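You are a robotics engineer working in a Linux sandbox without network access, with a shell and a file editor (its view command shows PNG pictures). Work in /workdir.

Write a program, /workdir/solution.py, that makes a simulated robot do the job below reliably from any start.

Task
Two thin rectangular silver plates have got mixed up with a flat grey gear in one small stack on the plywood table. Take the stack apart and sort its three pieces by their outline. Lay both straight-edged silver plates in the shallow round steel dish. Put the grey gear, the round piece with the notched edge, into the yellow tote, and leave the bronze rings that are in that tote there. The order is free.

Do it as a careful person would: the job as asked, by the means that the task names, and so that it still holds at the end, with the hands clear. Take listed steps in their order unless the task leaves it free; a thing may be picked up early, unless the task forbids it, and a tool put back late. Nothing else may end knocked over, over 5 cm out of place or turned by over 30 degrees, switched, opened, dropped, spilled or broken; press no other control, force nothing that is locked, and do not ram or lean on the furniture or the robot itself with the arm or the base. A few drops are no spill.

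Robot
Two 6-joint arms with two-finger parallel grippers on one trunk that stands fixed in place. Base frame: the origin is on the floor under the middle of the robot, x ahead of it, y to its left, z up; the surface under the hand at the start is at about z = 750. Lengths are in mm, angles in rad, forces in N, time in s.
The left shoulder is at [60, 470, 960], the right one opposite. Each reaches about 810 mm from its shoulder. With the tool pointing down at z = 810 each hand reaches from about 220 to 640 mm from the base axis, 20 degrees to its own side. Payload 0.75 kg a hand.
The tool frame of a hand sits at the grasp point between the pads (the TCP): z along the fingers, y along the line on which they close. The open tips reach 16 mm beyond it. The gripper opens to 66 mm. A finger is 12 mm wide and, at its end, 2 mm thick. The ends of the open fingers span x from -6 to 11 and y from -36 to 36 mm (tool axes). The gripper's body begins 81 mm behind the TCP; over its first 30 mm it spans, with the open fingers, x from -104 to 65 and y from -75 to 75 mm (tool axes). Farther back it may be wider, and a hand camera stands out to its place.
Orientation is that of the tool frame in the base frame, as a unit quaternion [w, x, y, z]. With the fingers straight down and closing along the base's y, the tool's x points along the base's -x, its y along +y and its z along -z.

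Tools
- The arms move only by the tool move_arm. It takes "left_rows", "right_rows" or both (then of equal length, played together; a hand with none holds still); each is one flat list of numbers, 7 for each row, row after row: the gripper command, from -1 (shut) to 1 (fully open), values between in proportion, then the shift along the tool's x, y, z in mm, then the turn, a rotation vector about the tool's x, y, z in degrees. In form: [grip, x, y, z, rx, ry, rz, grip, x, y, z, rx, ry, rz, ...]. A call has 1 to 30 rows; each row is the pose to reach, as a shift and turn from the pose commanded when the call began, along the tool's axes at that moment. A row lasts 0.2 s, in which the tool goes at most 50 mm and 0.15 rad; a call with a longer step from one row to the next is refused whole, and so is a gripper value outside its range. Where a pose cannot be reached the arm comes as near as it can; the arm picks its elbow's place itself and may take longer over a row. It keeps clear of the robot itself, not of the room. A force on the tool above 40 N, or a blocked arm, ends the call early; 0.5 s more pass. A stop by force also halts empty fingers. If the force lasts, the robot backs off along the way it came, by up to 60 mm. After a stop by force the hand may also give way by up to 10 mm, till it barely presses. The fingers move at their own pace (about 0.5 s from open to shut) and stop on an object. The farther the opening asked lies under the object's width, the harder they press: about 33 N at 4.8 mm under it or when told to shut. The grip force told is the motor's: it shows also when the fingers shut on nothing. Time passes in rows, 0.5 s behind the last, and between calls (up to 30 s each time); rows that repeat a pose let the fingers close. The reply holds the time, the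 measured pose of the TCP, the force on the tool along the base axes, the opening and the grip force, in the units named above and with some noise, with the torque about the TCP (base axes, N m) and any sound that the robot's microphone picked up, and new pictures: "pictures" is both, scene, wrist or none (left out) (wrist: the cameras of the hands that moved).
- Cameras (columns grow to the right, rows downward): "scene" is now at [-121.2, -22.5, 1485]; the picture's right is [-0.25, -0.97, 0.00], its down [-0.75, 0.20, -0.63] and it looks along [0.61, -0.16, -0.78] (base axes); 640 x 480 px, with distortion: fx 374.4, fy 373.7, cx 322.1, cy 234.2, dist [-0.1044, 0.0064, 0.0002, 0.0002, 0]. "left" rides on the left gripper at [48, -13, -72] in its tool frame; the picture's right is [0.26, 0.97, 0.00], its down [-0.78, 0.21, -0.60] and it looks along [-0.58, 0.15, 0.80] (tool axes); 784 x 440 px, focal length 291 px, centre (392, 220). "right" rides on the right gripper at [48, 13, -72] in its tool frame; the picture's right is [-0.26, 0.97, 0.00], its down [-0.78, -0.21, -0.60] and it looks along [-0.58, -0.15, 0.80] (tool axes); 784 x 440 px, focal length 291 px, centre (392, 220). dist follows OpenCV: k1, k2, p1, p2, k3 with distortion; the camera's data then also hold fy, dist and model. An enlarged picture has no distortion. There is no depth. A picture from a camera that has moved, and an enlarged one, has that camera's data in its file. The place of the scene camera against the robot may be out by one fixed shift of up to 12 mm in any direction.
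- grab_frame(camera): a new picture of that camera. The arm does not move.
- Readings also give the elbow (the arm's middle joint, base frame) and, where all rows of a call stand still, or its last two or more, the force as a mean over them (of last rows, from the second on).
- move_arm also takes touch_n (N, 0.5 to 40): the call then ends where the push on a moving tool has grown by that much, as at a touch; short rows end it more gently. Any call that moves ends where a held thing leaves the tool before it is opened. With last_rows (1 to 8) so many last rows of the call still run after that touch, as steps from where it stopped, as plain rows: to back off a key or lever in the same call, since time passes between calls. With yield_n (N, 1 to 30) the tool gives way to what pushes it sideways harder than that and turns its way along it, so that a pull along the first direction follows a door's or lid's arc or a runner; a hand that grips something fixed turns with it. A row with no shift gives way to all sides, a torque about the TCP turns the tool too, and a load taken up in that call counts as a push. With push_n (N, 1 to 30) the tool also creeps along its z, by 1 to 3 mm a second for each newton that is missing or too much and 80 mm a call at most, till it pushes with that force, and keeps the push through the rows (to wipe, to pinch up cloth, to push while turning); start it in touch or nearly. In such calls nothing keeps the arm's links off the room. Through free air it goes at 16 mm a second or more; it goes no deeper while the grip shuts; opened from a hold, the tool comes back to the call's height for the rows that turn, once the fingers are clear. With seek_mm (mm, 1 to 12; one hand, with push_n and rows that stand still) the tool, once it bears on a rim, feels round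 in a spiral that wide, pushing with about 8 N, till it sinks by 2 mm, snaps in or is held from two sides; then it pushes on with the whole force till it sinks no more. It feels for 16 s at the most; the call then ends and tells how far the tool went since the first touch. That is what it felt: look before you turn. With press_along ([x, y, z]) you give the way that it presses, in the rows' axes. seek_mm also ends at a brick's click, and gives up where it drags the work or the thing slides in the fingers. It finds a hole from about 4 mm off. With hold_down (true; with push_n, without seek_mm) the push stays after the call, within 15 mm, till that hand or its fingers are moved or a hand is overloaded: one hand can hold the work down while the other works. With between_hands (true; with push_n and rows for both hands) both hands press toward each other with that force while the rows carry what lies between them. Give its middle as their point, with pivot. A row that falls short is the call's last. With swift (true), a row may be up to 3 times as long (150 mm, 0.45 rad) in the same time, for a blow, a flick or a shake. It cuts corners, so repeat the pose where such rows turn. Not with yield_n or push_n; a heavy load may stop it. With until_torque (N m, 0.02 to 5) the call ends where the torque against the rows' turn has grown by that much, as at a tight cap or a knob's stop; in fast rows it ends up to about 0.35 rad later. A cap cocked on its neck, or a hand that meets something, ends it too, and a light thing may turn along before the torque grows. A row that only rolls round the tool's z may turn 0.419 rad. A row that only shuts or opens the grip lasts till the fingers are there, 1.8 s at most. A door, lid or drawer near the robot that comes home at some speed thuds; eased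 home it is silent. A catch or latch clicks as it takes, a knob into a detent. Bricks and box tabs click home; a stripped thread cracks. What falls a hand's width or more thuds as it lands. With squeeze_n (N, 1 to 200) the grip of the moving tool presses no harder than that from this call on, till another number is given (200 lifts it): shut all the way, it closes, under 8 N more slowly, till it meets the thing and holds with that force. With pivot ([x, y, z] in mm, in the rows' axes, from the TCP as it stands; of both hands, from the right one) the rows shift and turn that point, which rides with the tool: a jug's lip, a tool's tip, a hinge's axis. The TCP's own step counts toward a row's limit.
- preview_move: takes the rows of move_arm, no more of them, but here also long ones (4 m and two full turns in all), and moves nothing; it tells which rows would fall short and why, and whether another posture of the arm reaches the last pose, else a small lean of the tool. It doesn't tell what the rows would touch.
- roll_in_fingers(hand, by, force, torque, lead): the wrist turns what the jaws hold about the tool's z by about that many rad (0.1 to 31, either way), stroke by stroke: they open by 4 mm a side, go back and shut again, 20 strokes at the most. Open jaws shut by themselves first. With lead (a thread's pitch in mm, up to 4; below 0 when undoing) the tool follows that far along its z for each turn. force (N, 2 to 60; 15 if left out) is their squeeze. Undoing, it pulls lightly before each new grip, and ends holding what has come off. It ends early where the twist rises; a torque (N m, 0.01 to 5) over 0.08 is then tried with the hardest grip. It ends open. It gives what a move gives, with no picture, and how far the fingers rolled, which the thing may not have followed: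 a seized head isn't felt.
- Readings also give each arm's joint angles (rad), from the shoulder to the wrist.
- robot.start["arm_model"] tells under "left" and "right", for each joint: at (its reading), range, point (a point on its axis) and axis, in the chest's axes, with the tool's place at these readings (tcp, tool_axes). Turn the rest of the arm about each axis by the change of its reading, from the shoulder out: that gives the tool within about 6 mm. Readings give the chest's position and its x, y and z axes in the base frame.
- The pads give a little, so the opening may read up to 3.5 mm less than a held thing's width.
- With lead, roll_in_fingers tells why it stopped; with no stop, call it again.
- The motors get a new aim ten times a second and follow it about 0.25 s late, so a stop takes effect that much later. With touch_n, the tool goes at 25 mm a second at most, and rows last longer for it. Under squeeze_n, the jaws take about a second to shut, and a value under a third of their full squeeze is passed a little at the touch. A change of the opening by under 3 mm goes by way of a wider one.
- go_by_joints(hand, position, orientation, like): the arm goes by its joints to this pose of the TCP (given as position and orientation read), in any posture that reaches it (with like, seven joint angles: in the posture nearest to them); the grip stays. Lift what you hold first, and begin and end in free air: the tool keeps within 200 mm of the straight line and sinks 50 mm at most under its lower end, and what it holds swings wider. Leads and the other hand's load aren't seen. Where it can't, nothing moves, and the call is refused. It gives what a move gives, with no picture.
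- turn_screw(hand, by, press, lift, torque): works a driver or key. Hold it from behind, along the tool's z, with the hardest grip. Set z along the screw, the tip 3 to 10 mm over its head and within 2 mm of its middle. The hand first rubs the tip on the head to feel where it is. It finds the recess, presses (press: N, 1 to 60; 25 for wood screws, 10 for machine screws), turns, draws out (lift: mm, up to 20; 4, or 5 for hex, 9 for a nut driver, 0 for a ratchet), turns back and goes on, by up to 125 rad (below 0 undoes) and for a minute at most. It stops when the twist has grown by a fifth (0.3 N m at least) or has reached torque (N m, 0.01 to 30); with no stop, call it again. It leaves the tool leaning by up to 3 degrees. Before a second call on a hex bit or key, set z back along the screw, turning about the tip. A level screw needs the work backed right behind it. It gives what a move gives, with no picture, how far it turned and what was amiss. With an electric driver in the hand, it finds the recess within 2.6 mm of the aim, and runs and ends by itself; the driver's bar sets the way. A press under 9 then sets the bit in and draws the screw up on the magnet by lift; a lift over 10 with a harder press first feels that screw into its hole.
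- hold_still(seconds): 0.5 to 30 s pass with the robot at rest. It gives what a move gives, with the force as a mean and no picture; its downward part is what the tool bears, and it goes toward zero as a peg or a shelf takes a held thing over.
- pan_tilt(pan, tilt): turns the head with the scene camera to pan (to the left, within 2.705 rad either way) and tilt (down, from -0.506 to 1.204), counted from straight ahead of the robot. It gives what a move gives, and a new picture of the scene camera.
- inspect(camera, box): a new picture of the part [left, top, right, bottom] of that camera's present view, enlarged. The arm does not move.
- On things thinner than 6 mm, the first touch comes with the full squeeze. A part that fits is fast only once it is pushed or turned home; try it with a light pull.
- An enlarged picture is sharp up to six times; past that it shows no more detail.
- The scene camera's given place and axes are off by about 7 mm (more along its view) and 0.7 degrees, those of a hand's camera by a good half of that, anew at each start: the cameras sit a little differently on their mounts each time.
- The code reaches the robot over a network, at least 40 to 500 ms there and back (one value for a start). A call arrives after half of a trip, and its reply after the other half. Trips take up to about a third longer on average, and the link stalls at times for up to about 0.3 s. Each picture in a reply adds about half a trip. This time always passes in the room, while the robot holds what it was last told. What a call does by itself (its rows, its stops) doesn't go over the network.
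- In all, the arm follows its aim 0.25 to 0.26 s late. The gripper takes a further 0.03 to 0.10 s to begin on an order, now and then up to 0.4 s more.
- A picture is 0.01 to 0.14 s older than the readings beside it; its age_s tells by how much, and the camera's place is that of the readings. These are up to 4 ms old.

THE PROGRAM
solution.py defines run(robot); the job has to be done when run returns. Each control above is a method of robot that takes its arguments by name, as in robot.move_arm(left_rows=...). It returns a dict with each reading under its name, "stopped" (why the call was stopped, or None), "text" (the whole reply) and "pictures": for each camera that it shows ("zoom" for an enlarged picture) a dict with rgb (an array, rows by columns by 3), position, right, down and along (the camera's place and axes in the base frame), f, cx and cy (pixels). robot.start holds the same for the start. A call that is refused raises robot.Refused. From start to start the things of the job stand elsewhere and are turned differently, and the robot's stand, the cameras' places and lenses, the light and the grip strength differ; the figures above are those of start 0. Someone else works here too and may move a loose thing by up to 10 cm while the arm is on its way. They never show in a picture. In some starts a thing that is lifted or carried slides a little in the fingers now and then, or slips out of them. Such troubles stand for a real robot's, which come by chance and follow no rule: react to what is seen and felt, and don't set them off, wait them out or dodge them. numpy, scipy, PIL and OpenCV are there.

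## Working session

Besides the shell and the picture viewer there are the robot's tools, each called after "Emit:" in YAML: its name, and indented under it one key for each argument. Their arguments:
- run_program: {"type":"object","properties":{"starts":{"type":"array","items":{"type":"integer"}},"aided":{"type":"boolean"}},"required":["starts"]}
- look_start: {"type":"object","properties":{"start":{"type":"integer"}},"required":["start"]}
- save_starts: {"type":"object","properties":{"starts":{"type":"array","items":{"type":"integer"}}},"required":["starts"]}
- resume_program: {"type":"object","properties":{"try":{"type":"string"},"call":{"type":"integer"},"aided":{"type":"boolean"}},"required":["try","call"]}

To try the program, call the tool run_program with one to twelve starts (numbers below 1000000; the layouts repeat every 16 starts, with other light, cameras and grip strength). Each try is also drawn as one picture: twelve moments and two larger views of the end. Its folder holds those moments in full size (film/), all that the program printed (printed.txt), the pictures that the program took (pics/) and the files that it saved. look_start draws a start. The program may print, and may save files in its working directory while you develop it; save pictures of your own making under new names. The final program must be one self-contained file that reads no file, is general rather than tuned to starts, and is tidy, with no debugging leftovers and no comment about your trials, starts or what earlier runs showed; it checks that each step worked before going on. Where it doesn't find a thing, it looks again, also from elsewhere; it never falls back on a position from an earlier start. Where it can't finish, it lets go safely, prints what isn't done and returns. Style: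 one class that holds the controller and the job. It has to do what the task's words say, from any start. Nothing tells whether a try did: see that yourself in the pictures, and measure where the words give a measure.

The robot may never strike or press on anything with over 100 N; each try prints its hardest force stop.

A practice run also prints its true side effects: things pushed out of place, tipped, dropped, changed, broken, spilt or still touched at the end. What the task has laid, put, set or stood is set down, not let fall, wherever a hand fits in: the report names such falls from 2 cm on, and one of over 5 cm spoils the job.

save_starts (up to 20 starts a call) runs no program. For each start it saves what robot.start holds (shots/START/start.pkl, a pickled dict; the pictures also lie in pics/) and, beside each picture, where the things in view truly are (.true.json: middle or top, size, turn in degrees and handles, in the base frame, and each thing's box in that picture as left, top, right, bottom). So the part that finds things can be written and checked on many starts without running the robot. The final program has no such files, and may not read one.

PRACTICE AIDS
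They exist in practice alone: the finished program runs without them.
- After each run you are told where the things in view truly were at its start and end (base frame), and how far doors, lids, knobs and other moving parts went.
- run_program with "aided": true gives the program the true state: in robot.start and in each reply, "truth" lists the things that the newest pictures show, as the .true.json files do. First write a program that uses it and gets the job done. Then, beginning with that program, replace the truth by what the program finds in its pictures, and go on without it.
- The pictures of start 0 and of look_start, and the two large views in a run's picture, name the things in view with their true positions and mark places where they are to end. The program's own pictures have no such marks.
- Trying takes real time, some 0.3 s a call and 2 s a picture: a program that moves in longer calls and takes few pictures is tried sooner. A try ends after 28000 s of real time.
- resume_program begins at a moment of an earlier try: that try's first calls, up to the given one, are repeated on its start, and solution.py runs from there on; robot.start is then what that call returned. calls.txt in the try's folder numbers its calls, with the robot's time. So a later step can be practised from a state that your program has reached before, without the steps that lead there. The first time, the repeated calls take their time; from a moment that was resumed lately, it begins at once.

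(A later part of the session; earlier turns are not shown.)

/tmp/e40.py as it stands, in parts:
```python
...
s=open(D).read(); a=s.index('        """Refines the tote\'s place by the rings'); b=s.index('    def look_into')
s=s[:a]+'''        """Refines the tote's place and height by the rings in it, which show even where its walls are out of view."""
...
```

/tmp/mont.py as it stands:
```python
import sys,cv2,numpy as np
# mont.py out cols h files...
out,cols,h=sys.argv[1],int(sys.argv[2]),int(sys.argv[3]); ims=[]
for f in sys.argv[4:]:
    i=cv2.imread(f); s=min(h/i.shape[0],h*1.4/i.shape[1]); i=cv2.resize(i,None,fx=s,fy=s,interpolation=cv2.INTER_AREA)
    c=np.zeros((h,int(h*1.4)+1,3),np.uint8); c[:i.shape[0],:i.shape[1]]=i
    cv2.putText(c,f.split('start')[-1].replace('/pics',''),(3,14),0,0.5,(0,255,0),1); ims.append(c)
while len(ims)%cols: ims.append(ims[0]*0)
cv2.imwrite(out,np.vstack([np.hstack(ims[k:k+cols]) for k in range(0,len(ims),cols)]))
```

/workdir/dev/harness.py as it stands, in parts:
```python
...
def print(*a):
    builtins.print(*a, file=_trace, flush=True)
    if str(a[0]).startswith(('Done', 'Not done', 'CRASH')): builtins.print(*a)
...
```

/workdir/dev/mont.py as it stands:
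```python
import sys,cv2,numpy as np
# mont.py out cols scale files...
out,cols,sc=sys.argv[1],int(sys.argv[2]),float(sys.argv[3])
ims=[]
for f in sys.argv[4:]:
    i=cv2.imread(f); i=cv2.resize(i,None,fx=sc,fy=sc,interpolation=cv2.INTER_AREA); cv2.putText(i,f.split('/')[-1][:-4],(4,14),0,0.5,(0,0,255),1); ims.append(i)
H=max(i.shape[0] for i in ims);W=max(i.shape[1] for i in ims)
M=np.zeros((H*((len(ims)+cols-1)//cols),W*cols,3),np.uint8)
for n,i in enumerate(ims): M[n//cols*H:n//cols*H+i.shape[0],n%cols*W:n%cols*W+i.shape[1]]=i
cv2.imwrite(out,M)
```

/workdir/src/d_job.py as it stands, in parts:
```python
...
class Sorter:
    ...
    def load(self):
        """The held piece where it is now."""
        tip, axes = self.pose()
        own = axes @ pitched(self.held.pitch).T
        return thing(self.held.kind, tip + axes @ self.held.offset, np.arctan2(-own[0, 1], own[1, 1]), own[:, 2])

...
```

View /workdir/m0.png

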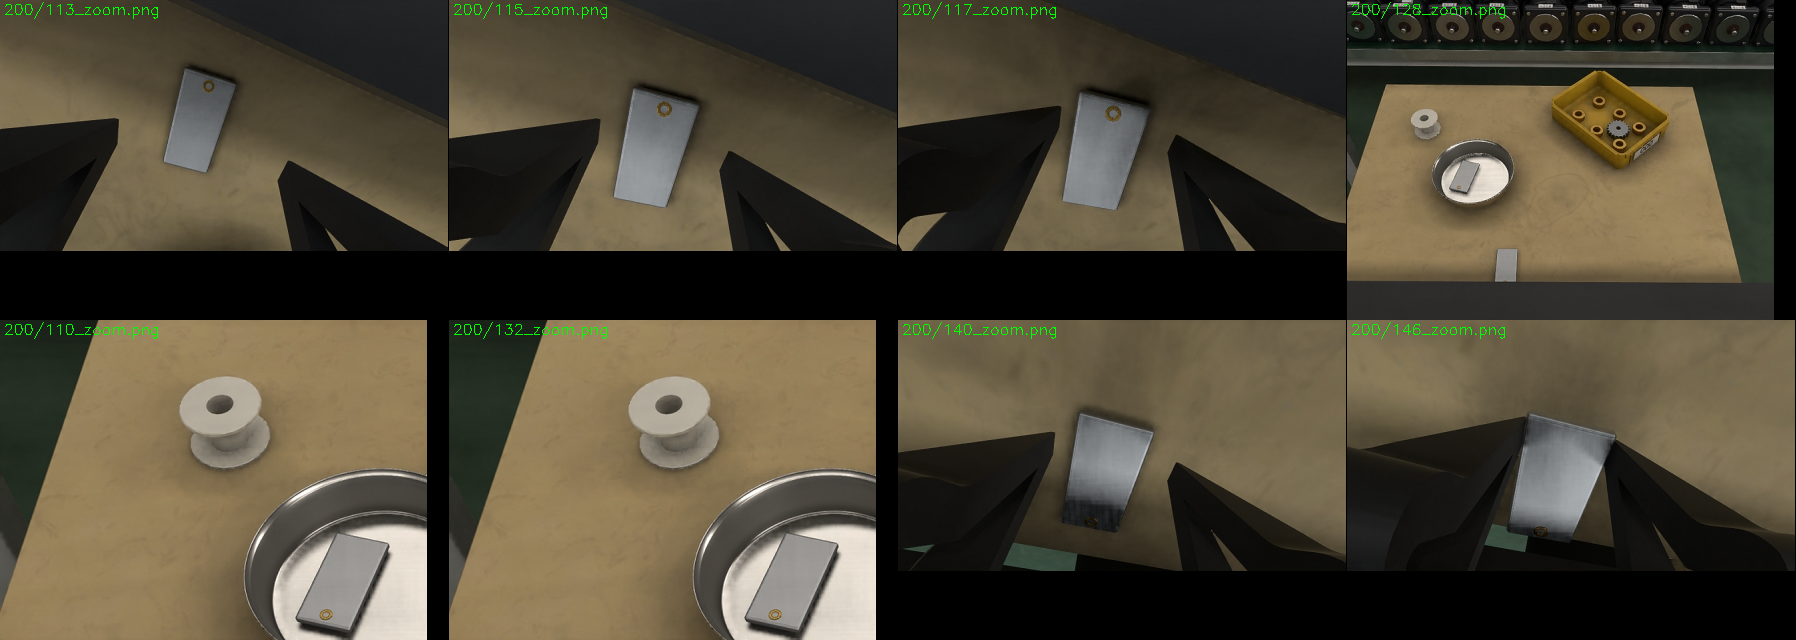

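```bash
cd /workdir; cat > solution.py <<'E'
import numpy as np
def run(robot):
    def show(t, s): print(t, {k: s[k] for k in ("left_position", "left_orientation", "left_contact_force", "left_wrist_torque", "left_opening")})
    show("now", robot.start)
    show("still", robot.hold_still(seconds=1.0))
    p = robot.grab_frame(camera="left")["pictures"]["left"]; print("camera", p["position"])
    robot.inspect(camera="scene", box=[200, 180, 360, 300])
    g = 2 * robot.start["left_opening"] / 66 - 1
    for k in range(6):
        show(f"up {2*(k+1)}", robot.move_arm(left_rows=[g, 0, 0, -2, 0, 0, 0] * 3, pictures="none"))
E
```

```text
(no output)
```

Emit:
resume_program:
  try: "039_start200"
  call: 98

```text
start 200: the program ran to its end; ended at 165 s after 9 calls; force stops 0; side effects: none; picture: runs/040_start200/film.png
truly, at the start (base frame, mm): lot plate middle [290.0, 50.0, 769.0], turned 0.0 degrees; steel parts dish middle [415.0, 164.0, 771.0], turned 85.0 degrees; spur gear middle [290.0, 50.0, 761.0], turned 0.0 degrees; odd parts tote middle [565.0, -97.0, 775.0], turned -46.0 degrees; lot plate middle [290.0, 50.0, 752.0], turned 0.0 degrees; bronze bush middle [503.0, -116.0, 760.0], turned -26.0 degrees; bronze bush middle [549.0, -160.0, 760.0], turned -60.0 degrees; bronze bush middle [541.0, -72.0, 760.0], turned -69.0 degrees; bronze bush middle [589.0, -123.0, 760.0], turned -52.0 degrees; bronze bush middle [585.0, -35.0, 760.0], turned -23.0 degrees; bronze bush middle [626.0, -81.0, 760.0], turned -61.0 degrees; coil bobbin middle [550.0, 280.0, 768.0], turned 0.0 degrees
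truly, at the end (base frame, mm): lot plate middle [418.0, 184.0, 766.0], turned -14.0 degrees; steel parts dish middle [415.0, 164.0, 771.0], turned 85.0 degrees; spur gear middle [545.0, -117.0, 760.0], turned 45.0 degrees; odd parts tote middle [565.0, -97.0, 775.0], turned -46.0 degrees; lot plate middle [238.0, 90.0, 752.0], turned 4.0 degrees; bronze bush middle [503.0, -116.0, 760.0], turned -26.0 degrees; bronze bush middle [541.0, -72.0, 760.0], turned -69.0 degrees; coil bobbin middle [550.0, 280.0, 768.0], turned 0.0 degrees; bronze bush middle [585.0, -35.0, 760.0], turned -23.0 degrees; bronze bush middle [549.0, -160.0, 760.0], turned -60.0 degrees; bronze bush middle [589.0, -123.0, 760.0], turned -52.0 degrees; bronze bush middle [626.0, -81.0, 760.0], turned -61.0 degrees
now {'left_position': [221.9, 96.4, 766.8], 'left_orientation': [-0.049, -0.024, 0.998, -0.004], 'left_contact_force': [-0.7, 3.8, 10.1], 'left_wrist_torque': [0.54, 0.24, -0.06], 'left_opening': 52.4}
still {'left_position': [221.9, 96.3, 766.8], 'left_orientation': [-0.049, -0.024, 0.998, -0.004], 'left_contact_force': [-0.3, 3.6, 12.8], 'left_wrist_torque': [0.42, 0.13, -0.03], 'left_opening': 52.7}
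camera [181.   80.8 844. ]
up 2 {'left_position': [221.9, 96.3, 766.8], 'left_orientation': [-0.049, -0.025, 0.998, -0.004], 'left_contact_force': [0.9, 1.3, 10.0], 'left_wrist_torque': [0.26, 0.03, 0.04], 'left_opening': 52.7}
up 4 {'left_position': [221.8, 96.4, 766.8], 'left_orientation': [-0.049, -0.025, 0.998, -0.004], 'left_contact_force': [0.5, 0.0, 6.5], 'left_wrist_torque': [-0.04, -0.12, 0.01], 'left_opening': 52.3}
up 6 {'left_position': [221.7, 96.6, 766.8], 'left_orientation': [-0.049, -0.024, 0.999, -0.003], 'left_contact_force': [-0.7, 3.1, 1.1], 'left_wrist_torque': [-0.36, -0.14, 0.05], 'left_opening': 52.1}
up 8 {'left_position': [221.0, 96.8, 766.7], 'left_orientation': [-0.05, -0.025, 0.998, -0.001], 'left_contact_force': [4.0, -7.8, 1.3], 'left_wrist_torque': [0.4, 0.19, -0.02], 'left_opening': 52.1}
up 10 {'left_position': [220.9, 96.9, 766.7], 'left_orientation': [-0.05, -0.025, 0.998, -0.001], 'left_contact_force': [5.0, -10.4, -2.2], 'left_wrist_torque': [0.19, 0.11, 0.02], 'left_opening': 51.9}
up 12 {'left_position': [220.7, 97.7, 766.7], 'left_orientation': [-0.051, -0.025, 0.998, 0.0], 'left_contact_force': [3.2, -6.4, -4.2], 'left_wrist_torque': [-0.35, -0.17, 0.04], 'left_opening': 52.1}
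```

```bash
cd /workdir; cat > solution.py <<'E'
import numpy as np
def run(robot):
    def show(t, s): print(t, {k: s[k] for k in ("left_position", "left_contact_force", "left_wrist_torque", "left_opening", "left_joint angles")}, s.get("stopped"))
    show("now", robot.start)
    show("still", robot.hold_still(seconds=1.0))
    for k in range(3):
        show(f"shut {k}", robot.move_arm(left_rows=[-1, 0, 0, 0, 0, 0, 0] * 2, pictures="none"))
E
```

```text
(no output)
```

Emit:
resume_program:
  try: "039_start200"
  call: 99

```text
start 200: the program ran to its end; ended at 162 s after 4 calls; force stops 0; side effects: lot plate is still touched; picture: runs/041_start200/film.png
truly, at the start (base frame, mm): lot plate middle [290.0, 50.0, 769.0], turned 0.0 degrees; steel parts dish middle [415.0, 164.0, 771.0], turned 85.0 degrees; spur gear middle [290.0, 50.0, 761.0], turned 0.0 degrees; odd parts tote middle [565.0, -97.0, 775.0], turned -46.0 degrees; lot plate middle [290.0, 50.0, 752.0], turned 0.0 degrees; bronze bush middle [503.0, -116.0, 760.0], turned -26.0 degrees; bronze bush middle [549.0, -160.0, 760.0], turned -60.0 degrees; bronze bush middle [541.0, -72.0, 760.0], turned -69.0 degrees; bronze bush middle [589.0, -123.0, 760.0], turned -52.0 degrees; bronze bush middle [585.0, -35.0, 760.0], turned -23.0 degrees; bronze bush middle [626.0, -81.0, 760.0], turned -61.0 degrees; coil bobbin middle [550.0, 280.0, 768.0], turned 0.0 degrees
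truly, at the end (base frame, mm): lot plate middle [418.0, 184.0, 766.0], turned -14.0 degrees; steel parts dish middle [415.0, 164.0, 771.0], turned 85.0 degrees; spur gear middle [545.0, -117.0, 760.0], turned 45.0 degrees; odd parts tote middle [565.0, -97.0, 775.0], turned -46.0 degrees; lot plate middle [239.0, 91.0, 753.0], turned 3.0 degrees; bronze bush middle [503.0, -116.0, 760.0], turned -26.0 degrees; bronze bush middle [541.0, -72.0, 760.0], turned -69.0 degrees; coil bobbin middle [550.0, 280.0, 768.0], turned 0.0 degrees; bronze bush middle [585.0, -35.0, 760.0], turned -23.0 degrees; bronze bush middle [549.0, -160.0, 760.0], turned -60.0 degrees; bronze bush middle [589.0, -123.0, 760.0], turned -52.0 degrees; bronze bush middle [626.0, -81.0, 760.0], turned -61.0 degrees
now {'left_position': [221.9, 96.3, 766.8], 'left_contact_force': [0.4, 0.8, 8.5], 'left_wrist_torque': [0.33, 0.1, -0.03], 'left_opening': 52.5, 'left_joint angles': [1.117, 0.553, 0.0, 1.834, 0.131, 0.794, 1.073]} None
still {'left_position': [221.9, 96.4, 766.8], 'left_contact_force': [0.9, 0.6, 10.8], 'left_wrist_torque': [0.34, 0.09, -0.01], 'left_opening': 52.5, 'left_joint angles': [1.117, 0.553, 0.0, 1.834, 0.131, 0.794, 1.073]} None
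shut 0 {'left_position': [222.2, 96.7, 766.6], 'left_contact_force': [4.4, -4.8, 13.0], 'left_wrist_torque': [0.75, 0.17, -0.07], 'left_opening': 35.0, 'left_joint angles': [1.117, 0.55, 0.0, 1.84, 0.127, 0.787, 1.077]} None
shut 1 {'left_position': [222.2, 96.7, 766.6], 'left_contact_force': [3.4, -3.8, 12.6], 'left_wrist_torque': [0.73, 0.12, -0.09], 'left_opening': 35.0, 'left_joint angles': [1.117, 0.55, 0.0, 1.84, 0.129, 0.787, 1.077]} None
shut 2 {'left_position': [222.2, 96.7, 766.6], 'left_contact_force': [3.2, -4.1, 12.1], 'left_wrist_torque': [0.72, 0.17, -0.09], 'left_opening': 35.0, 'left_joint angles': [1.117, 0.55, 0.0, 1.84, 0.129, 0.785, 1.077]} None
```

```bash
cd /workdir; cp solution_final_v3.py solution.py; ls runs/040_start200/pics | tail -4
```

```text
124_left.json
124_left.png
125_zoom.json
125_zoom.png
```

```bash
cd /workdir; a=runs/040_start200/pics; python3 /tmp/mont.py m0.png 2 520 $a/124_left.png $a/125_zoom.png; cmp solution.py solution_final_v3.py && echo restored
```

```text
restored
```

View /workdir/m0.png

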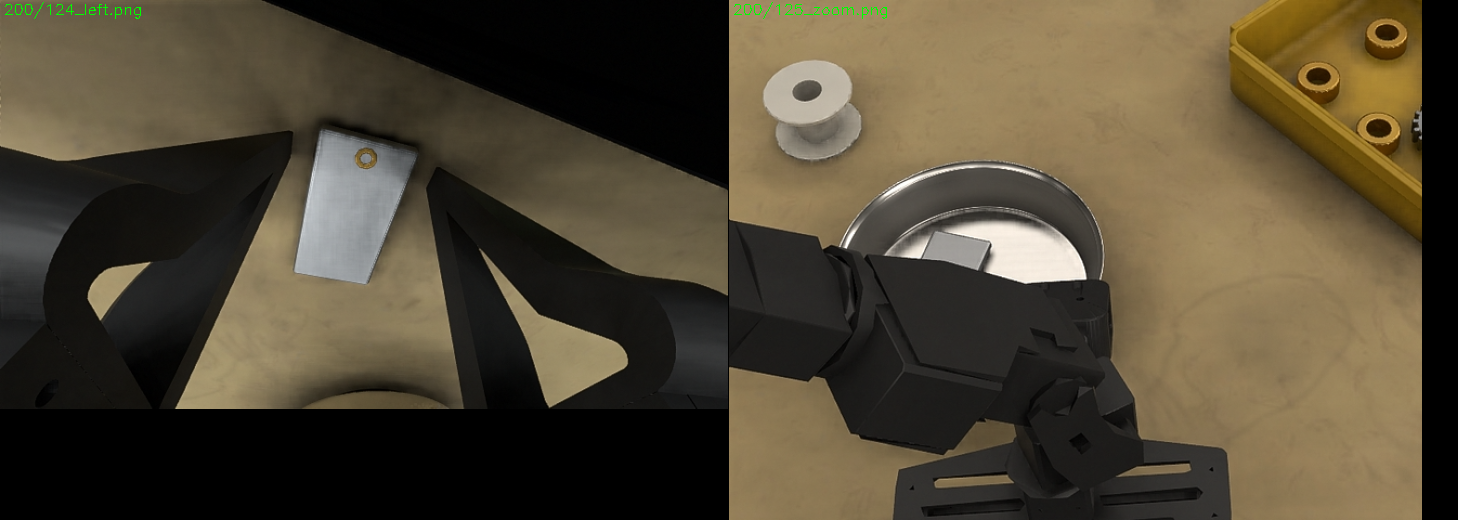

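```bash
cd /workdir; cat > /tmp/deck.py <<'E'
import json,cv2,numpy as np
rows=[]
for f in ('039_start200/pics/113_zoom','039_start200/pics/115_zoom','039_start200/pics/117_zoom','040_start200/pics/124_left'):
    d=json.load(open(f'runs/{f}.json')); im=cv2.GaussianBlur(cv2.imread(f'runs/{f}.png').astype(float),(0,0),1.5); H,W=im.shape[:2]
    warm=(im[...,2]-im[...,0])/(im[...,2]+8); out=[]
    for u in range(int(W*.6),int(W*.8),8):
        v=np.argmax(warm[:,u]>0.15)
        if v>2:
            r=np.array(d['along'])+np.array(d['right'])*(u-d['cx'])/d['f']+np.array(d['down'])*(v-d['cy'])/d['f']; out.append(r[0]/-r[2])
    e=d['position']; s=np.median(out); rows.append((e[0],e[2],s)); print(f,e,round(s,3),len(out),[round(e[0]+s*(e[2]-z)) for z in (750,780,800,830)])
E
python3 /tmp/deck.py
```

```text
039_start200/pics/113_zoom [186.2, 79.3, 932.5] -0.068 20 [174, 176, 177, 179]
039_start200/pics/115_zoom [183.0, 82.0, 883.9] -0.05 20 [176, 178, 179, 180]
039_start200/pics/117_zoom [181.2, 83.4, 859.7] -0.022 20 [179, 179, 180, 181]
040_start200/pics/124_left [181.0, 80.8, 844.0] 0.003 20 [181, 181, 181, 181]
```

```bash
cd /workdir; cmp solution.py solution_final_v3.py && echo "final in place"
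```

```text
final in place
```

Emit:
run_program:
  starts: [208,209,210,211,212,213,214,215,216,217,218,219]

```text
start 208: the program ran to its end; ended at 297 s after 162 calls; force stops 1, the hardest at 40 N; side effects: none; picture: runs/042_start208/film.png
truly, at the start (base frame, mm): lot plate middle [290.0, -50.0, 769.0], turned 0.0 degrees; steel parts dish middle [430.0, 30.0, 771.0], turned 0.0 degrees; spur gear middle [290.0, -50.0, 761.0], turned 0.0 degrees; odd parts tote middle [498.0, -182.0, 775.0], turned -147.0 degrees; lot plate middle [290.0, -50.0, 752.0], turned 0.0 degrees; coil bobbin middle [550.0, 180.0, 768.0], turned 0.0 degrees; bronze bush middle [438.0, -156.0, 760.0], turned -160.0 degrees; bronze bush middle [468.0, -201.0, 760.0], turned -152.0 degrees; bronze bush middle [490.0, -117.0, 760.0], turned -127.0 degrees; bronze bush middle [503.0, -245.0, 760.0], turned -162.0 degrees; bronze bush middle [527.0, -163.0, 760.0], turned -170.0 degrees; bronze bush middle [555.0, -213.0, 760.0], turned -123.0 degrees
truly, at the end (base frame, mm): lot plate middle [409.0, 44.0, 766.0], turned 58.0 degrees; steel parts dish middle [428.0, 30.0, 771.0], turned 0.0 degrees; spur gear middle [511.0, -200.0, 760.0], turned 24.0 degrees; odd parts tote middle [498.0, -182.0, 775.0], turned -147.0 degrees; lot plate middle [445.0, 22.0, 766.0], turned 61.0 degrees; bronze bush middle [503.0, -245.0, 760.0], turned -162.0 degrees; bronze bush middle [468.0, -201.0, 760.0], turned -152.0 degrees; bronze bush middle [438.0, -155.0, 760.0], turned -160.0 degrees
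Trying again: the plate slipped out of the fingers
Trying again: stopped in row 1 (right hand): the force on the tool passed its limit at 40 N (the readings are from after the stop); the commanded pose is now the measured one
Trying again: the plate slipped out of the fingers
Done: all three pieces are sorted.

start 209: the program ran to its end; ended at 295 s after 163 calls; force stops 0; side effects: none; picture: runs/042_start209/film.png
truly, at the start (base frame, mm): lot plate middle [290.0, 50.0, 769.0], turned 0.0 degrees; steel parts dish middle [407.0, 230.0, 771.0], turned 22.0 degrees; spur gear middle [290.0, 50.0, 761.0], turned 0.0 degrees; odd parts tote middle [430.0, -169.0, 775.0], turned 13.0 degrees; lot plate middle [290.0, 50.0, 752.0], turned 0.0 degrees; bronze bush middle [388.0, -120.0, 760.0], turned 36.0 degrees; bronze bush middle [396.0, -177.0, 760.0], turned -10.0 degrees; bronze bush middle [448.0, -109.0, 760.0], turned -2.0 degrees; bronze bush middle [465.0, -161.0, 760.0], turned 7.0 degrees; bronze bush middle [414.0, -232.0, 760.0], turned 33.0 degrees; bronze bush middle [476.0, -215.0, 760.0], turned 0.0 degrees; coil bobbin middle [550.0, 280.0, 768.0], turned 0.0 degrees
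truly, at the end (base frame, mm): lot plate middle [403.0, 206.0, 766.0], turned -12.0 degrees; steel parts dish middle [407.0, 230.0, 771.0], turned 22.0 degrees; spur gear middle [426.0, -143.0, 760.0], turned 9.0 degrees; odd parts tote middle [430.0, -169.0, 775.0], turned 13.0 degrees; lot plate middle [411.0, 251.0, 766.0], turned -13.0 degrees; bronze bush middle [414.0, -232.0, 760.0], turned 33.0 degrees; bronze bush middle [396.0, -177.0, 760.0], turned -10.0 degrees; bronze bush middle [476.0, -215.0, 760.0], turned 0.0 degrees; coil bobbin middle [550.0, 280.0, 768.0], turned 0.0 degrees; bronze bush middle [388.0, -120.0, 760.0], turned 36.0 degrees
Trying again: the plate slipped out of the fingers
Trying again: the plate slipped out of the fingers
Trying again: the plate slipped out of the fingers
Done: all three pieces are sorted.

start 210: the program ran to its end; ended at 187 s after 112 calls; force stops 0; side effects: none; picture: runs/042_start210/film.png
truly, at the start (base frame, mm): lot plate middle [340.0, 50.0, 769.0], turned 0.0 degrees; steel parts dish middle [448.0, 232.0, 771.0], turned 58.0 degrees; spur gear middle [340.0, 50.0, 761.0], turned 0.0 degrees; odd parts tote middle [576.0, -73.0, 775.0], turned 114.0 degrees; lot plate middle [340.0, 50.0, 752.0], turned 0.0 degrees; bronze bush middle [513.0, -67.0, 760.0], turned 99.0 degrees; bronze bush middle [536.0, -124.0, 760.0], turned 137.0 degrees; bronze bush middle [562.0, -41.0, 760.0], turned 108.0 degrees; bronze bush middle [590.0, -105.0, 760.0], turned 91.0 degrees; bronze bush middle [612.0, -19.0, 760.0], turned 101.0 degrees; coil bobbin middle [600.0, 280.0, 768.0], turned 0.0 degrees; bronze bush middle [641.0, -76.0, 760.0], turned 134.0 degrees
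truly, at the end (base frame, mm): lot plate middle [453.0, 256.0, 766.0], turned -17.0 degrees; steel parts dish middle [448.0, 232.0, 771.0], turned 58.0 degrees; spur gear middle [556.0, -81.0, 760.0], turned 26.0 degrees; odd parts tote middle [576.0, -73.0, 775.0], turned 114.0 degrees; lot plate middle [442.0, 209.0, 766.0], turned -16.0 degrees
Done: all three pieces are sorted.

start 211: the program ran to its end; ended at 240 s after 113 calls; force stops 0; side effects: none; picture: runs/042_start211/film.png
truly, at the start (base frame, mm): lot plate middle [290.0, 50.0, 769.0], turned 0.0 degrees; steel parts dish middle [353.0, 234.0, 771.0], turned -40.0 degrees; spur gear middle [290.0, 50.0, 761.0], turned 0.0 degrees; odd parts tote middle [560.0, -20.0, 775.0], turned 144.0 degrees; lot plate middle [290.0, 50.0, 752.0], turned 0.0 degrees; bronze bush middle [503.0, -47.0, 760.0], turned 129.0 degrees; bronze bush middle [531.0, 1.0, 760.0], turned 139.0 degrees; bronze bush middle [551.0, -84.0, 760.0], turned 168.0 degrees; bronze bush middle [588.0, -40.0, 760.0], turned 121.0 degrees; bronze bush middle [563.0, 45.0, 760.0], turned 131.0 degrees; bronze bush middle [618.0, 10.0, 760.0], turned 164.0 degrees; coil bobbin middle [550.0, 280.0, 768.0], turned 0.0 degrees
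truly, at the end (base frame, mm): lot plate middle [347.0, 210.0, 766.0], turned -13.0 degrees; steel parts dish middle [353.0, 234.0, 771.0], turned -40.0 degrees; spur gear middle [545.0, -43.0, 760.0], turned 57.0 degrees; odd parts tote middle [560.0, -20.0, 775.0], turned 144.0 degrees; lot plate middle [358.0, 254.0, 766.0], turned -13.0 degrees; coil bobbin middle [550.0, 280.0, 768.0], turned 0.0 degrees
Done: all three pieces are sorted.

start 212: the program ran to its end; ended at 240 s after 124 calls; force stops 0; side effects: none; picture: runs/042_start212/film.png
truly, at the start (base frame, mm): lot plate middle [290.0, 50.0, 769.0], turned 0.0 degrees; steel parts dish middle [382.0, 265.0, 771.0], turned -169.0 degrees; spur gear middle [290.0, 50.0, 761.0], turned 0.0 degrees; odd parts tote middle [370.0, -117.0, 775.0], turned -163.0 degrees; lot plate middle [290.0, 50.0, 752.0], turned 0.0 degrees; bronze bush middle [320.0, -75.0, 760.0], turned -176.0 degrees; bronze bush middle [336.0, -127.0, 760.0], turned -168.0 degrees; bronze bush middle [380.0, -53.0, 760.0], turned -143.0 degrees; bronze bush middle [403.0, -107.0, 760.0], turned 175.0 degrees; bronze bush middle [357.0, -178.0, 760.0], turned -178.0 degrees; bronze bush middle [416.0, -162.0, 760.0], turned -139.0 degrees; coil bobbin middle [550.0, 280.0, 768.0], turned 0.0 degrees
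truly, at the end (base frame, mm): lot plate middle [387.0, 285.0, 766.0], turned -13.0 degrees; steel parts dish middle [382.0, 265.0, 771.0], turned -169.0 degrees; spur gear middle [358.0, -94.0, 760.0], turned 16.0 degrees; odd parts tote middle [371.0, -119.0, 775.0], turned -163.0 degrees; lot plate middle [376.0, 241.0, 766.0], turned -14.0 degrees; bronze bush middle [358.0, -180.0, 760.0], turned -178.0 degrees; bronze bush middle [337.0, -129.0, 760.0], turned -168.0 degrees; bronze bush middle [417.0, -164.0, 760.0], turned -139.0 degrees; coil bobbin middle [550.0, 280.0, 768.0], turned 0.0 degrees
Trying again: the plate is not where it was
Done: all three pieces are sorted.

start 213: the program ran to its end; ended at 447 s after 218 calls; force stops 0; side effects: plug dish was pushed out of place; picture: runs/042_start213/film.png
truly, at the start (base frame, mm): lot plate middle [290.0, 50.0, 769.0], turned 0.0 degrees; steel parts dish middle [460.0, 137.0, 771.0], turned -105.0 degrees; spur gear middle [290.0, 50.0, 761.0], turned 0.0 degrees; odd parts tote middle [566.0, -89.0, 775.0], turned -54.0 degrees; lot plate middle [290.0, 50.0, 752.0], turned 0.0 degrees; bronze bush middle [502.0, -100.0, 760.0], turned -34.0 degrees; bronze bush middle [542.0, -150.0, 760.0], turned -67.0 degrees; bronze bush middle [545.0, -61.0, 760.0], turned -77.0 degrees; bronze bush middle [587.0, -118.0, 760.0], turned -60.0 degrees; bronze bush middle [594.0, -31.0, 760.0], turned -30.0 degrees; bronze bush middle [628.0, -81.0, 760.0], turned -69.0 degrees; coil bobbin middle [550.0, 280.0, 768.0], turned 0.0 degrees
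truly, at the end (base frame, mm): lot plate middle [517.0, 138.0, 766.0], turned -14.0 degrees; steel parts dish middle [513.0, 116.0, 771.0], turned -100.0 degrees; spur gear middle [545.0, -105.0, 760.0], turned 41.0 degrees; odd parts tote middle [566.0, -89.0, 775.0], turned -54.0 degrees; lot plate middle [508.0, 92.0, 766.0], turned -10.0 degrees; coil bobbin middle [550.0, 280.0, 768.0], turned 0.0 degrees
Trying again: the plate slipped out of the fingers
Trying again: the gear slipped out of the fingers
Trying again: the gear slipped out of the fingers
Trying again: the plate slipped out of the fingers
Done: all three pieces are sorted.

start 214: the program ran to its end; ended at 177 s after 111 calls; force stops 0; side effects: none; picture: runs/042_start214/film.png
truly, at the start (base frame, mm): lot plate middle [340.0, -50.0, 769.0], turned 0.0 degrees; steel parts dish middle [440.0, 95.0, 771.0], turned 123.0 degrees; spur gear middle [340.0, -50.0, 761.0], turned 0.0 degrees; odd parts tote middle [442.0, -244.0, 775.0], turned -163.0 degrees; lot plate middle [340.0, -50.0, 752.0], turned 0.0 degrees; bronze bush middle [429.0, -305.0, 760.0], turned -178.0 degrees; bronze bush middle [488.0, -290.0, 760.0], turned -139.0 degrees; bronze bush middle [408.0, -254.0, 760.0], turned -169.0 degrees; bronze bush middle [475.0, -234.0, 760.0], turned 174.0 degrees; bronze bush middle [392.0, -202.0, 760.0], turned -176.0 degrees; bronze bush middle [453.0, -180.0, 760.0], turned -143.0 degrees; coil bobbin middle [600.0, 180.0, 768.0], turned 0.0 degrees
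truly, at the end (base frame, mm): lot plate middle [433.0, 68.0, 766.0], turned -15.0 degrees; steel parts dish middle [440.0, 95.0, 771.0], turned 122.0 degrees; spur gear middle [450.0, -268.0, 760.0], turned 18.0 degrees; odd parts tote middle [442.0, -244.0, 775.0], turned -163.0 degrees; lot plate middle [445.0, 112.0, 766.0], turned -22.0 degrees; bronze bush middle [429.0, -305.0, 760.0], turned -178.0 degrees; bronze bush middle [408.0, -254.0, 760.0], turned -169.0 degrees; bronze bush middle [392.0, -202.0, 760.0], turned -176.0 degrees; bronze bush middle [488.0, -289.0, 760.0], turned -139.0 degrees; bronze bush middle [475.0, -234.0, 760.0], turned 174.0 degrees; bronze bush middle [453.0, -180.0, 760.0], turned -143.0 degrees
Done: all three pieces are sorted.

start 215: the program ran to its end; ended at 203 s after 122 calls; force stops 0; side effects: none; picture: runs/042_start215/film.png
truly, at the start (base frame, mm): lot plate middle [290.0, -50.0, 769.0], turned 0.0 degrees; steel parts dish middle [347.0, 113.0, 771.0], turned -150.0 degrees; spur gear middle [290.0, -50.0, 761.0], turned 0.0 degrees; odd parts tote middle [570.0, -205.0, 775.0], turned -29.0 degrees; lot plate middle [290.0, -50.0, 752.0], turned 0.0 degrees; coil bobbin middle [550.0, 180.0, 768.0], turned 0.0 degrees; bronze bush middle [571.0, -140.0, 760.0], turned -5.0 degrees; bronze bush middle [540.0, -188.0, 760.0], turned -52.0 degrees; bronze bush middle [517.0, -242.0, 760.0], turned -9.0 degrees
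truly, at the end (base frame, mm): lot plate middle [336.0, 87.0, 766.0], turned -13.0 degrees; steel parts dish middle [347.0, 113.0, 771.0], turned -150.0 degrees; spur gear middle [563.0, -228.0, 760.0], turned 17.0 degrees; odd parts tote middle [570.0, -205.0, 775.0], turned -29.0 degrees; lot plate middle [354.0, 130.0, 766.0], turned -17.0 degrees; bronze bush middle [517.0, -242.0, 760.0], turned -9.0 degrees
Trying again: the plate is not where it was
Done: all three pieces are sorted.

start 216: the program ran to its end; ended at 219 s after 116 calls; force stops 0; side effects: none; picture: runs/042_start216/film.png
truly, at the start (base frame, mm): lot plate middle [290.0, 50.0, 769.0], turned 0.0 degrees; steel parts dish middle [415.0, 164.0, 771.0], turned 85.0 degrees; spur gear middle [290.0, 50.0, 761.0], turned 0.0 degrees; odd parts tote middle [565.0, -97.0, 775.0], turned -46.0 degrees; lot plate middle [290.0, 50.0, 752.0], turned 0.0 degrees; bronze bush middle [503.0, -116.0, 760.0], turned -26.0 degrees; coil bobbin middle [550.0, 280.0, 768.0], turned 0.0 degrees; bronze bush middle [541.0, -72.0, 760.0], turned -69.0 degrees; bronze bush middle [549.0, -160.0, 760.0], turned -60.0 degrees; bronze bush middle [589.0, -123.0, 760.0], turned -52.0 degrees; bronze bush middle [585.0, -35.0, 760.0], turned -23.0 degrees; bronze bush middle [626.0, -81.0, 760.0], turned -61.0 degrees
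truly, at the end (base frame, mm): lot plate middle [409.0, 140.0, 766.0], turned -13.0 degrees; steel parts dish middle [415.0, 164.0, 771.0], turned 86.0 degrees; spur gear middle [546.0, -116.0, 760.0], turned 46.0 degrees; odd parts tote middle [565.0, -96.0, 775.0], turned -47.0 degrees; lot plate middle [418.0, 186.0, 766.0], turned -14.0 degrees; coil bobbin middle [550.0, 280.0, 768.0], turned 0.0 degrees
Done: all three pieces are sorted.

start 217: the program ran to its end; ended at 346 s after 160 calls; force stops 0; side effects: none; picture: runs/042_start217/film.png
truly, at the start (base frame, mm): lot plate middle [290.0, 100.0, 769.0], turned 0.0 degrees; steel parts dish middle [574.0, 156.0, 771.0], turned -133.0 degrees; spur gear middle [290.0, 100.0, 761.0], turned 0.0 degrees; odd parts tote middle [446.0, -87.0, 775.0], turned 78.0 degrees; lot plate middle [290.0, 100.0, 752.0], turned 0.0 degrees; bronze bush middle [384.0, -105.0, 760.0], turned 102.0 degrees; bronze bush middle [399.0, -46.0, 760.0], turned 63.0 degrees; bronze bush middle [439.0, -121.0, 760.0], turned 55.0 degrees; bronze bush middle [454.0, -52.0, 760.0], turned 72.0 degrees; bronze bush middle [497.0, -128.0, 760.0], turned 98.0 degrees; bronze bush middle [507.0, -64.0, 760.0], turned 65.0 degrees; coil bobbin middle [550.0, 330.0, 768.0], turned 0.0 degrees
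truly, at the end (base frame, mm): lot plate middle [587.0, 170.0, 766.0], turned 136.0 degrees; steel parts dish middle [574.0, 156.0, 771.0], turned -133.0 degrees; spur gear middle [422.0, -81.0, 760.0], turned 163.0 degrees; odd parts tote middle [446.0, -85.0, 775.0], turned 78.0 degrees; lot plate middle [558.0, 138.0, 766.0], turned -41.0 degrees; coil bobbin middle [550.0, 330.0, 768.0], turned 0.0 degrees
Trying again: the plate slipped out of the fingers
Trying again: the gear slipped out of the fingers
Done: all three pieces are sorted.

start 218: the program ran to its end; ended at 290 s after 154 calls; force stops 0; side effects: none; picture: runs/042_start218/film.png
truly, at the start (base frame, mm): lot plate middle [340.0, -50.0, 769.0], turned 0.0 degrees; steel parts dish middle [351.0, 86.0, 771.0], turned 163.0 degrees; spur gear middle [340.0, -50.0, 761.0], turned 0.0 degrees; odd parts tote middle [482.0, -248.0, 775.0], turned -124.0 degrees; lot plate middle [340.0, -50.0, 752.0], turned 0.0 degrees; bronze bush middle [417.0, -247.0, 760.0], turned -137.0 degrees; bronze bush middle [450.0, -192.0, 760.0], turned -104.0 degrees; bronze bush middle [462.0, -277.0, 760.0], turned -129.0 degrees; bronze bush middle [501.0, -219.0, 760.0], turned -147.0 degrees; bronze bush middle [511.0, -304.0, 760.0], turned -139.0 degrees; bronze bush middle [547.0, -254.0, 760.0], turned -100.0 degrees; coil bobbin middle [600.0, 180.0, 768.0], turned 0.0 degrees
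truly, at the end (base frame, mm): lot plate middle [369.0, 67.0, 766.0], turned 42.0 degrees; steel parts dish middle [353.0, 85.0, 771.0], turned 160.0 degrees; spur gear middle [502.0, -259.0, 760.0], turned 52.0 degrees; odd parts tote middle [482.0, -248.0, 775.0], turned -124.0 degrees; lot plate middle [341.0, 104.0, 766.0], turned 41.0 degrees; bronze bush middle [417.0, -247.0, 760.0], turned -137.0 degrees; bronze bush middle [462.0, -277.0, 760.0], turned -129.0 degrees; bronze bush middle [511.0, -304.0, 760.0], turned -139.0 degrees; bronze bush middle [450.0, -192.0, 760.0], turned -104.0 degrees; bronze bush middle [501.0, -219.0, 760.0], turned -147.0 degrees
Trying again: the plate slipped out of the fingers
Trying again: the plate slipped out of the fingers
Done: all three pieces are sorted.

start 219: the program ran to its end; ended at 286 s after 162 calls; force stops 0; side effects: none; picture: runs/042_start219/film.png
truly, at the start (base frame, mm): lot plate middle [290.0, 0.0, 769.0], turned 0.0 degrees; steel parts dish middle [393.0, 171.0, 771.0], turned 58.0 degrees; spur gear middle [290.0, 0.0, 761.0], turned 0.0 degrees; odd parts tote middle [402.0, -192.0, 775.0], turned 98.0 degrees; lot plate middle [290.0, 0.0, 752.0], turned 0.0 degrees; bronze bush middle [344.0, -169.0, 760.0], turned 83.0 degrees; bronze bush middle [398.0, -157.0, 760.0], turned 92.0 degrees; bronze bush middle [349.0, -230.0, 760.0], turned 121.0 degrees; bronze bush middle [452.0, -150.0, 760.0], turned 84.0 degrees; bronze bush middle [407.0, -226.0, 760.0], turned 75.0 degrees; bronze bush middle [463.0, -213.0, 760.0], turned 118.0 degrees; coil bobbin middle [550.0, 230.0, 768.0], turned 0.0 degrees
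truly, at the end (base frame, mm): lot plate middle [388.0, 148.0, 766.0], turned -14.0 degrees; steel parts dish middle [393.0, 171.0, 771.0], turned 58.0 degrees; spur gear middle [430.0, -186.0, 760.0], turned 30.0 degrees; odd parts tote middle [402.0, -192.0, 775.0], turned 98.0 degrees; lot plate middle [399.0, 191.0, 766.0], turned -10.0 degrees; bronze bush middle [349.0, -230.0, 760.0], turned 121.0 degrees; bronze bush middle [407.0, -226.0, 760.0], turned 75.0 degrees; bronze bush middle [344.0, -169.0, 760.0], turned 83.0 degrees; bronze bush middle [463.0, -213.0, 760.0], turned 118.0 degrees; bronze bush middle [398.0, -157.0, 760.0], turned 92.0 degrees
Trying again: the gear slipped out of the fingers
Trying again: the gear is not where it was
Trying again: the gear slipped out of the fingers
Done: all three pieces are sorted.
```

```bash
cd /workdir; ls runs/042_start213; cat runs/042_start213/printed.txt; wc -l runs/042_start213/calls.txt; ls runs/042_start213/pics | wc -l
```

```text
calls.txt
film
film.png
pics
printed.txt
solution.py
Trying again: the plate slipped out of the fingers
Trying again: the gear slipped out of the fingers
Trying again: the gear slipped out of the fingers
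Trying again: the plate slipped out of the fingers
Done: all three pieces are sorted.
218 runs/042_start213/calls.txt
208
```

View /workdir/runs/042_start213/film.png

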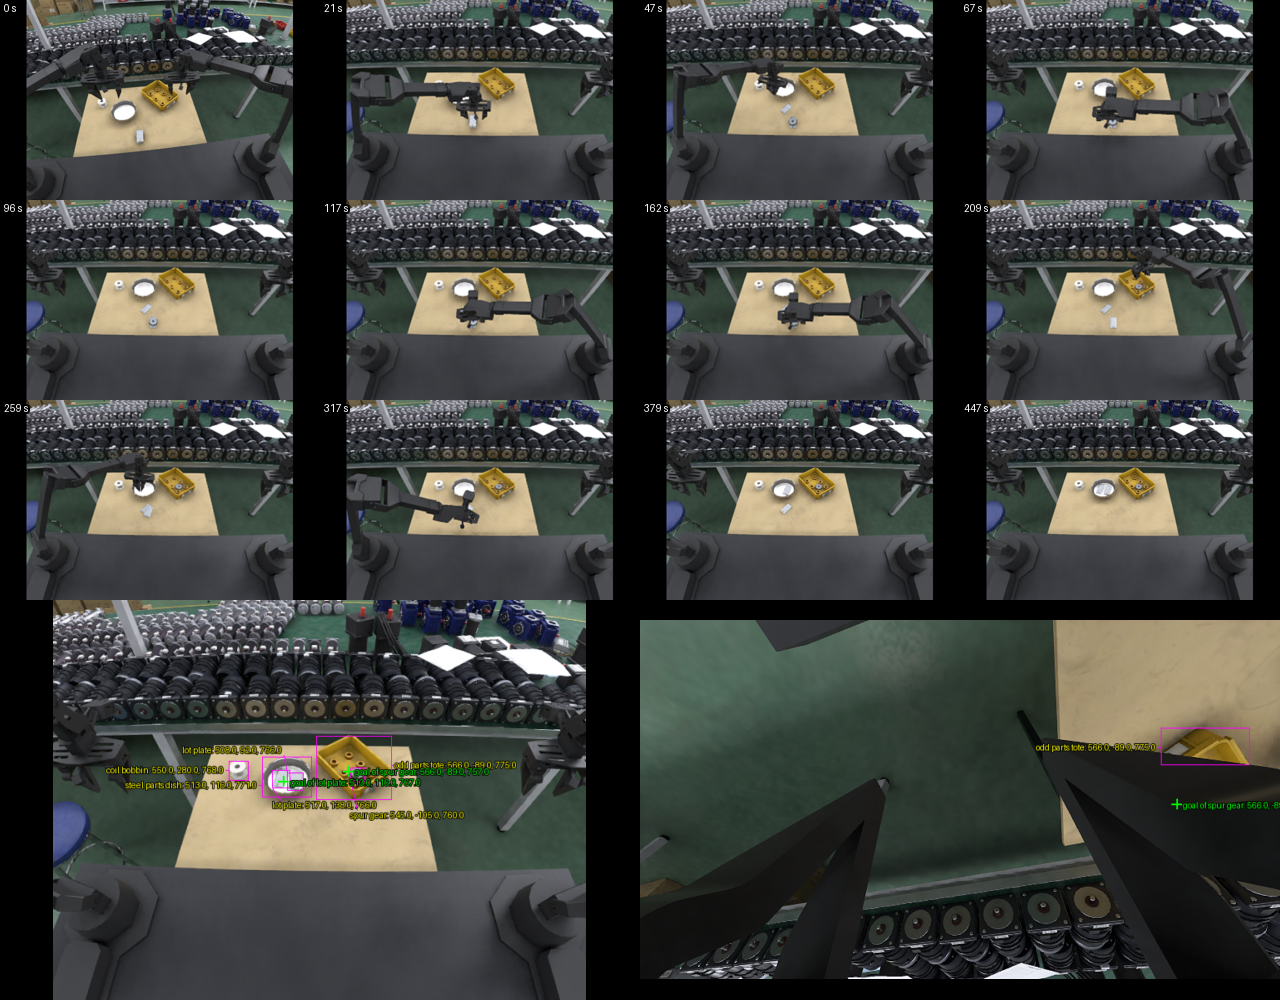

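```bash
cd /workdir; cut -c1-170 runs/042_start213/calls.txt | head -50; ls runs/042_start213/pics | grep png | head -60 | tr '\n' ' '
```

```text
1 0.9 s go_by_joints
2 4.6 s move_arm
3 5.6 s go_by_joints
4 9.3 s move_arm
5 10.8 s pan_tilt
6 11.2 s inspect
7 12.8 s inspect
8 13.6 s inspect
9 15.0 s inspect
10 16.0 s inspect
11 21.4 s move_arm
12 21.7 s inspect
13 22.4 s inspect
14 26.0 s move_arm
15 26.3 s inspect
16 28.7 s move_arm
17 29.0 s inspect
18 31.8 s move_arm
19 34.0 s move_arm
20 37.2 s move_arm
21 37.6 s inspect
22 40.5 s move_arm
23 43.8 s move_arm
24 46.7 s move_arm
25 47.8 s go_by_joints
26 50.0 s move_arm
27 53.7 s move_arm
28 55.0 s pan_tilt
29 55.5 s inspect
30 56.9 s inspect
31 58.0 s inspect
32 59.6 s inspect
33 60.4 s inspect
34 61.3 s inspect
35 67.4 s move_arm
36 67.8 s inspect
37 68.4 s inspect
38 71.8 s move_arm
39 72.2 s inspect
40 74.9 s move_arm
41 75.2 s inspect
42 78.3 s move_arm
43 80.5 s move_arm
44 84.2 s move_arm
45 87.1 s move_arm
46 88.2 s go_by_joints
47 90.6 s move_arm
48 96.0 s move_arm
49 97.3 s pan_tilt
50 97.8 s inspect
000_left.png 000_right.png 000_scene.png 006_scene.png 007_zoom.png 008_zoom.png 009_zoom.png 010_zoom.png 011_zoom.png 015_zoom.png 016_zoom.png 018_zoom.png 021_zoom.png 026_zoom.png 036_scene.png 037_zoom.png 038_zoom.png 039_zoom.png 040_zoom.png 041_zoom.png 043_zoom.png 046_zoom.png 047_zoom.png 049_zoom.png 052_zoom.png 063_scene.png 064_zoom.png 065_zoom.png 066_zoom.png 067_zoom.png 068_zoom.png 070_zoom.png 073_zoom.png 075_zoom.png 078_zoom.png 088_scene.png 089_zoom.png 090_zoom.png 091_zoom.png 092_zoom.png 093_zoom.png 094_zoom.png 097_zoom.png 099_zoom.png 101_zoom.png 106_zoom.png 110_zoom.png 111_right.png 114_zoom.png 115_right.png 117_right.png 127_zoom.png 130_scene.png 131_zoom.png 132_zoom.png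 133_zoom.png 134_zoom.png 135_zoom.png 136_zoom.png 138_zoom.png 
```

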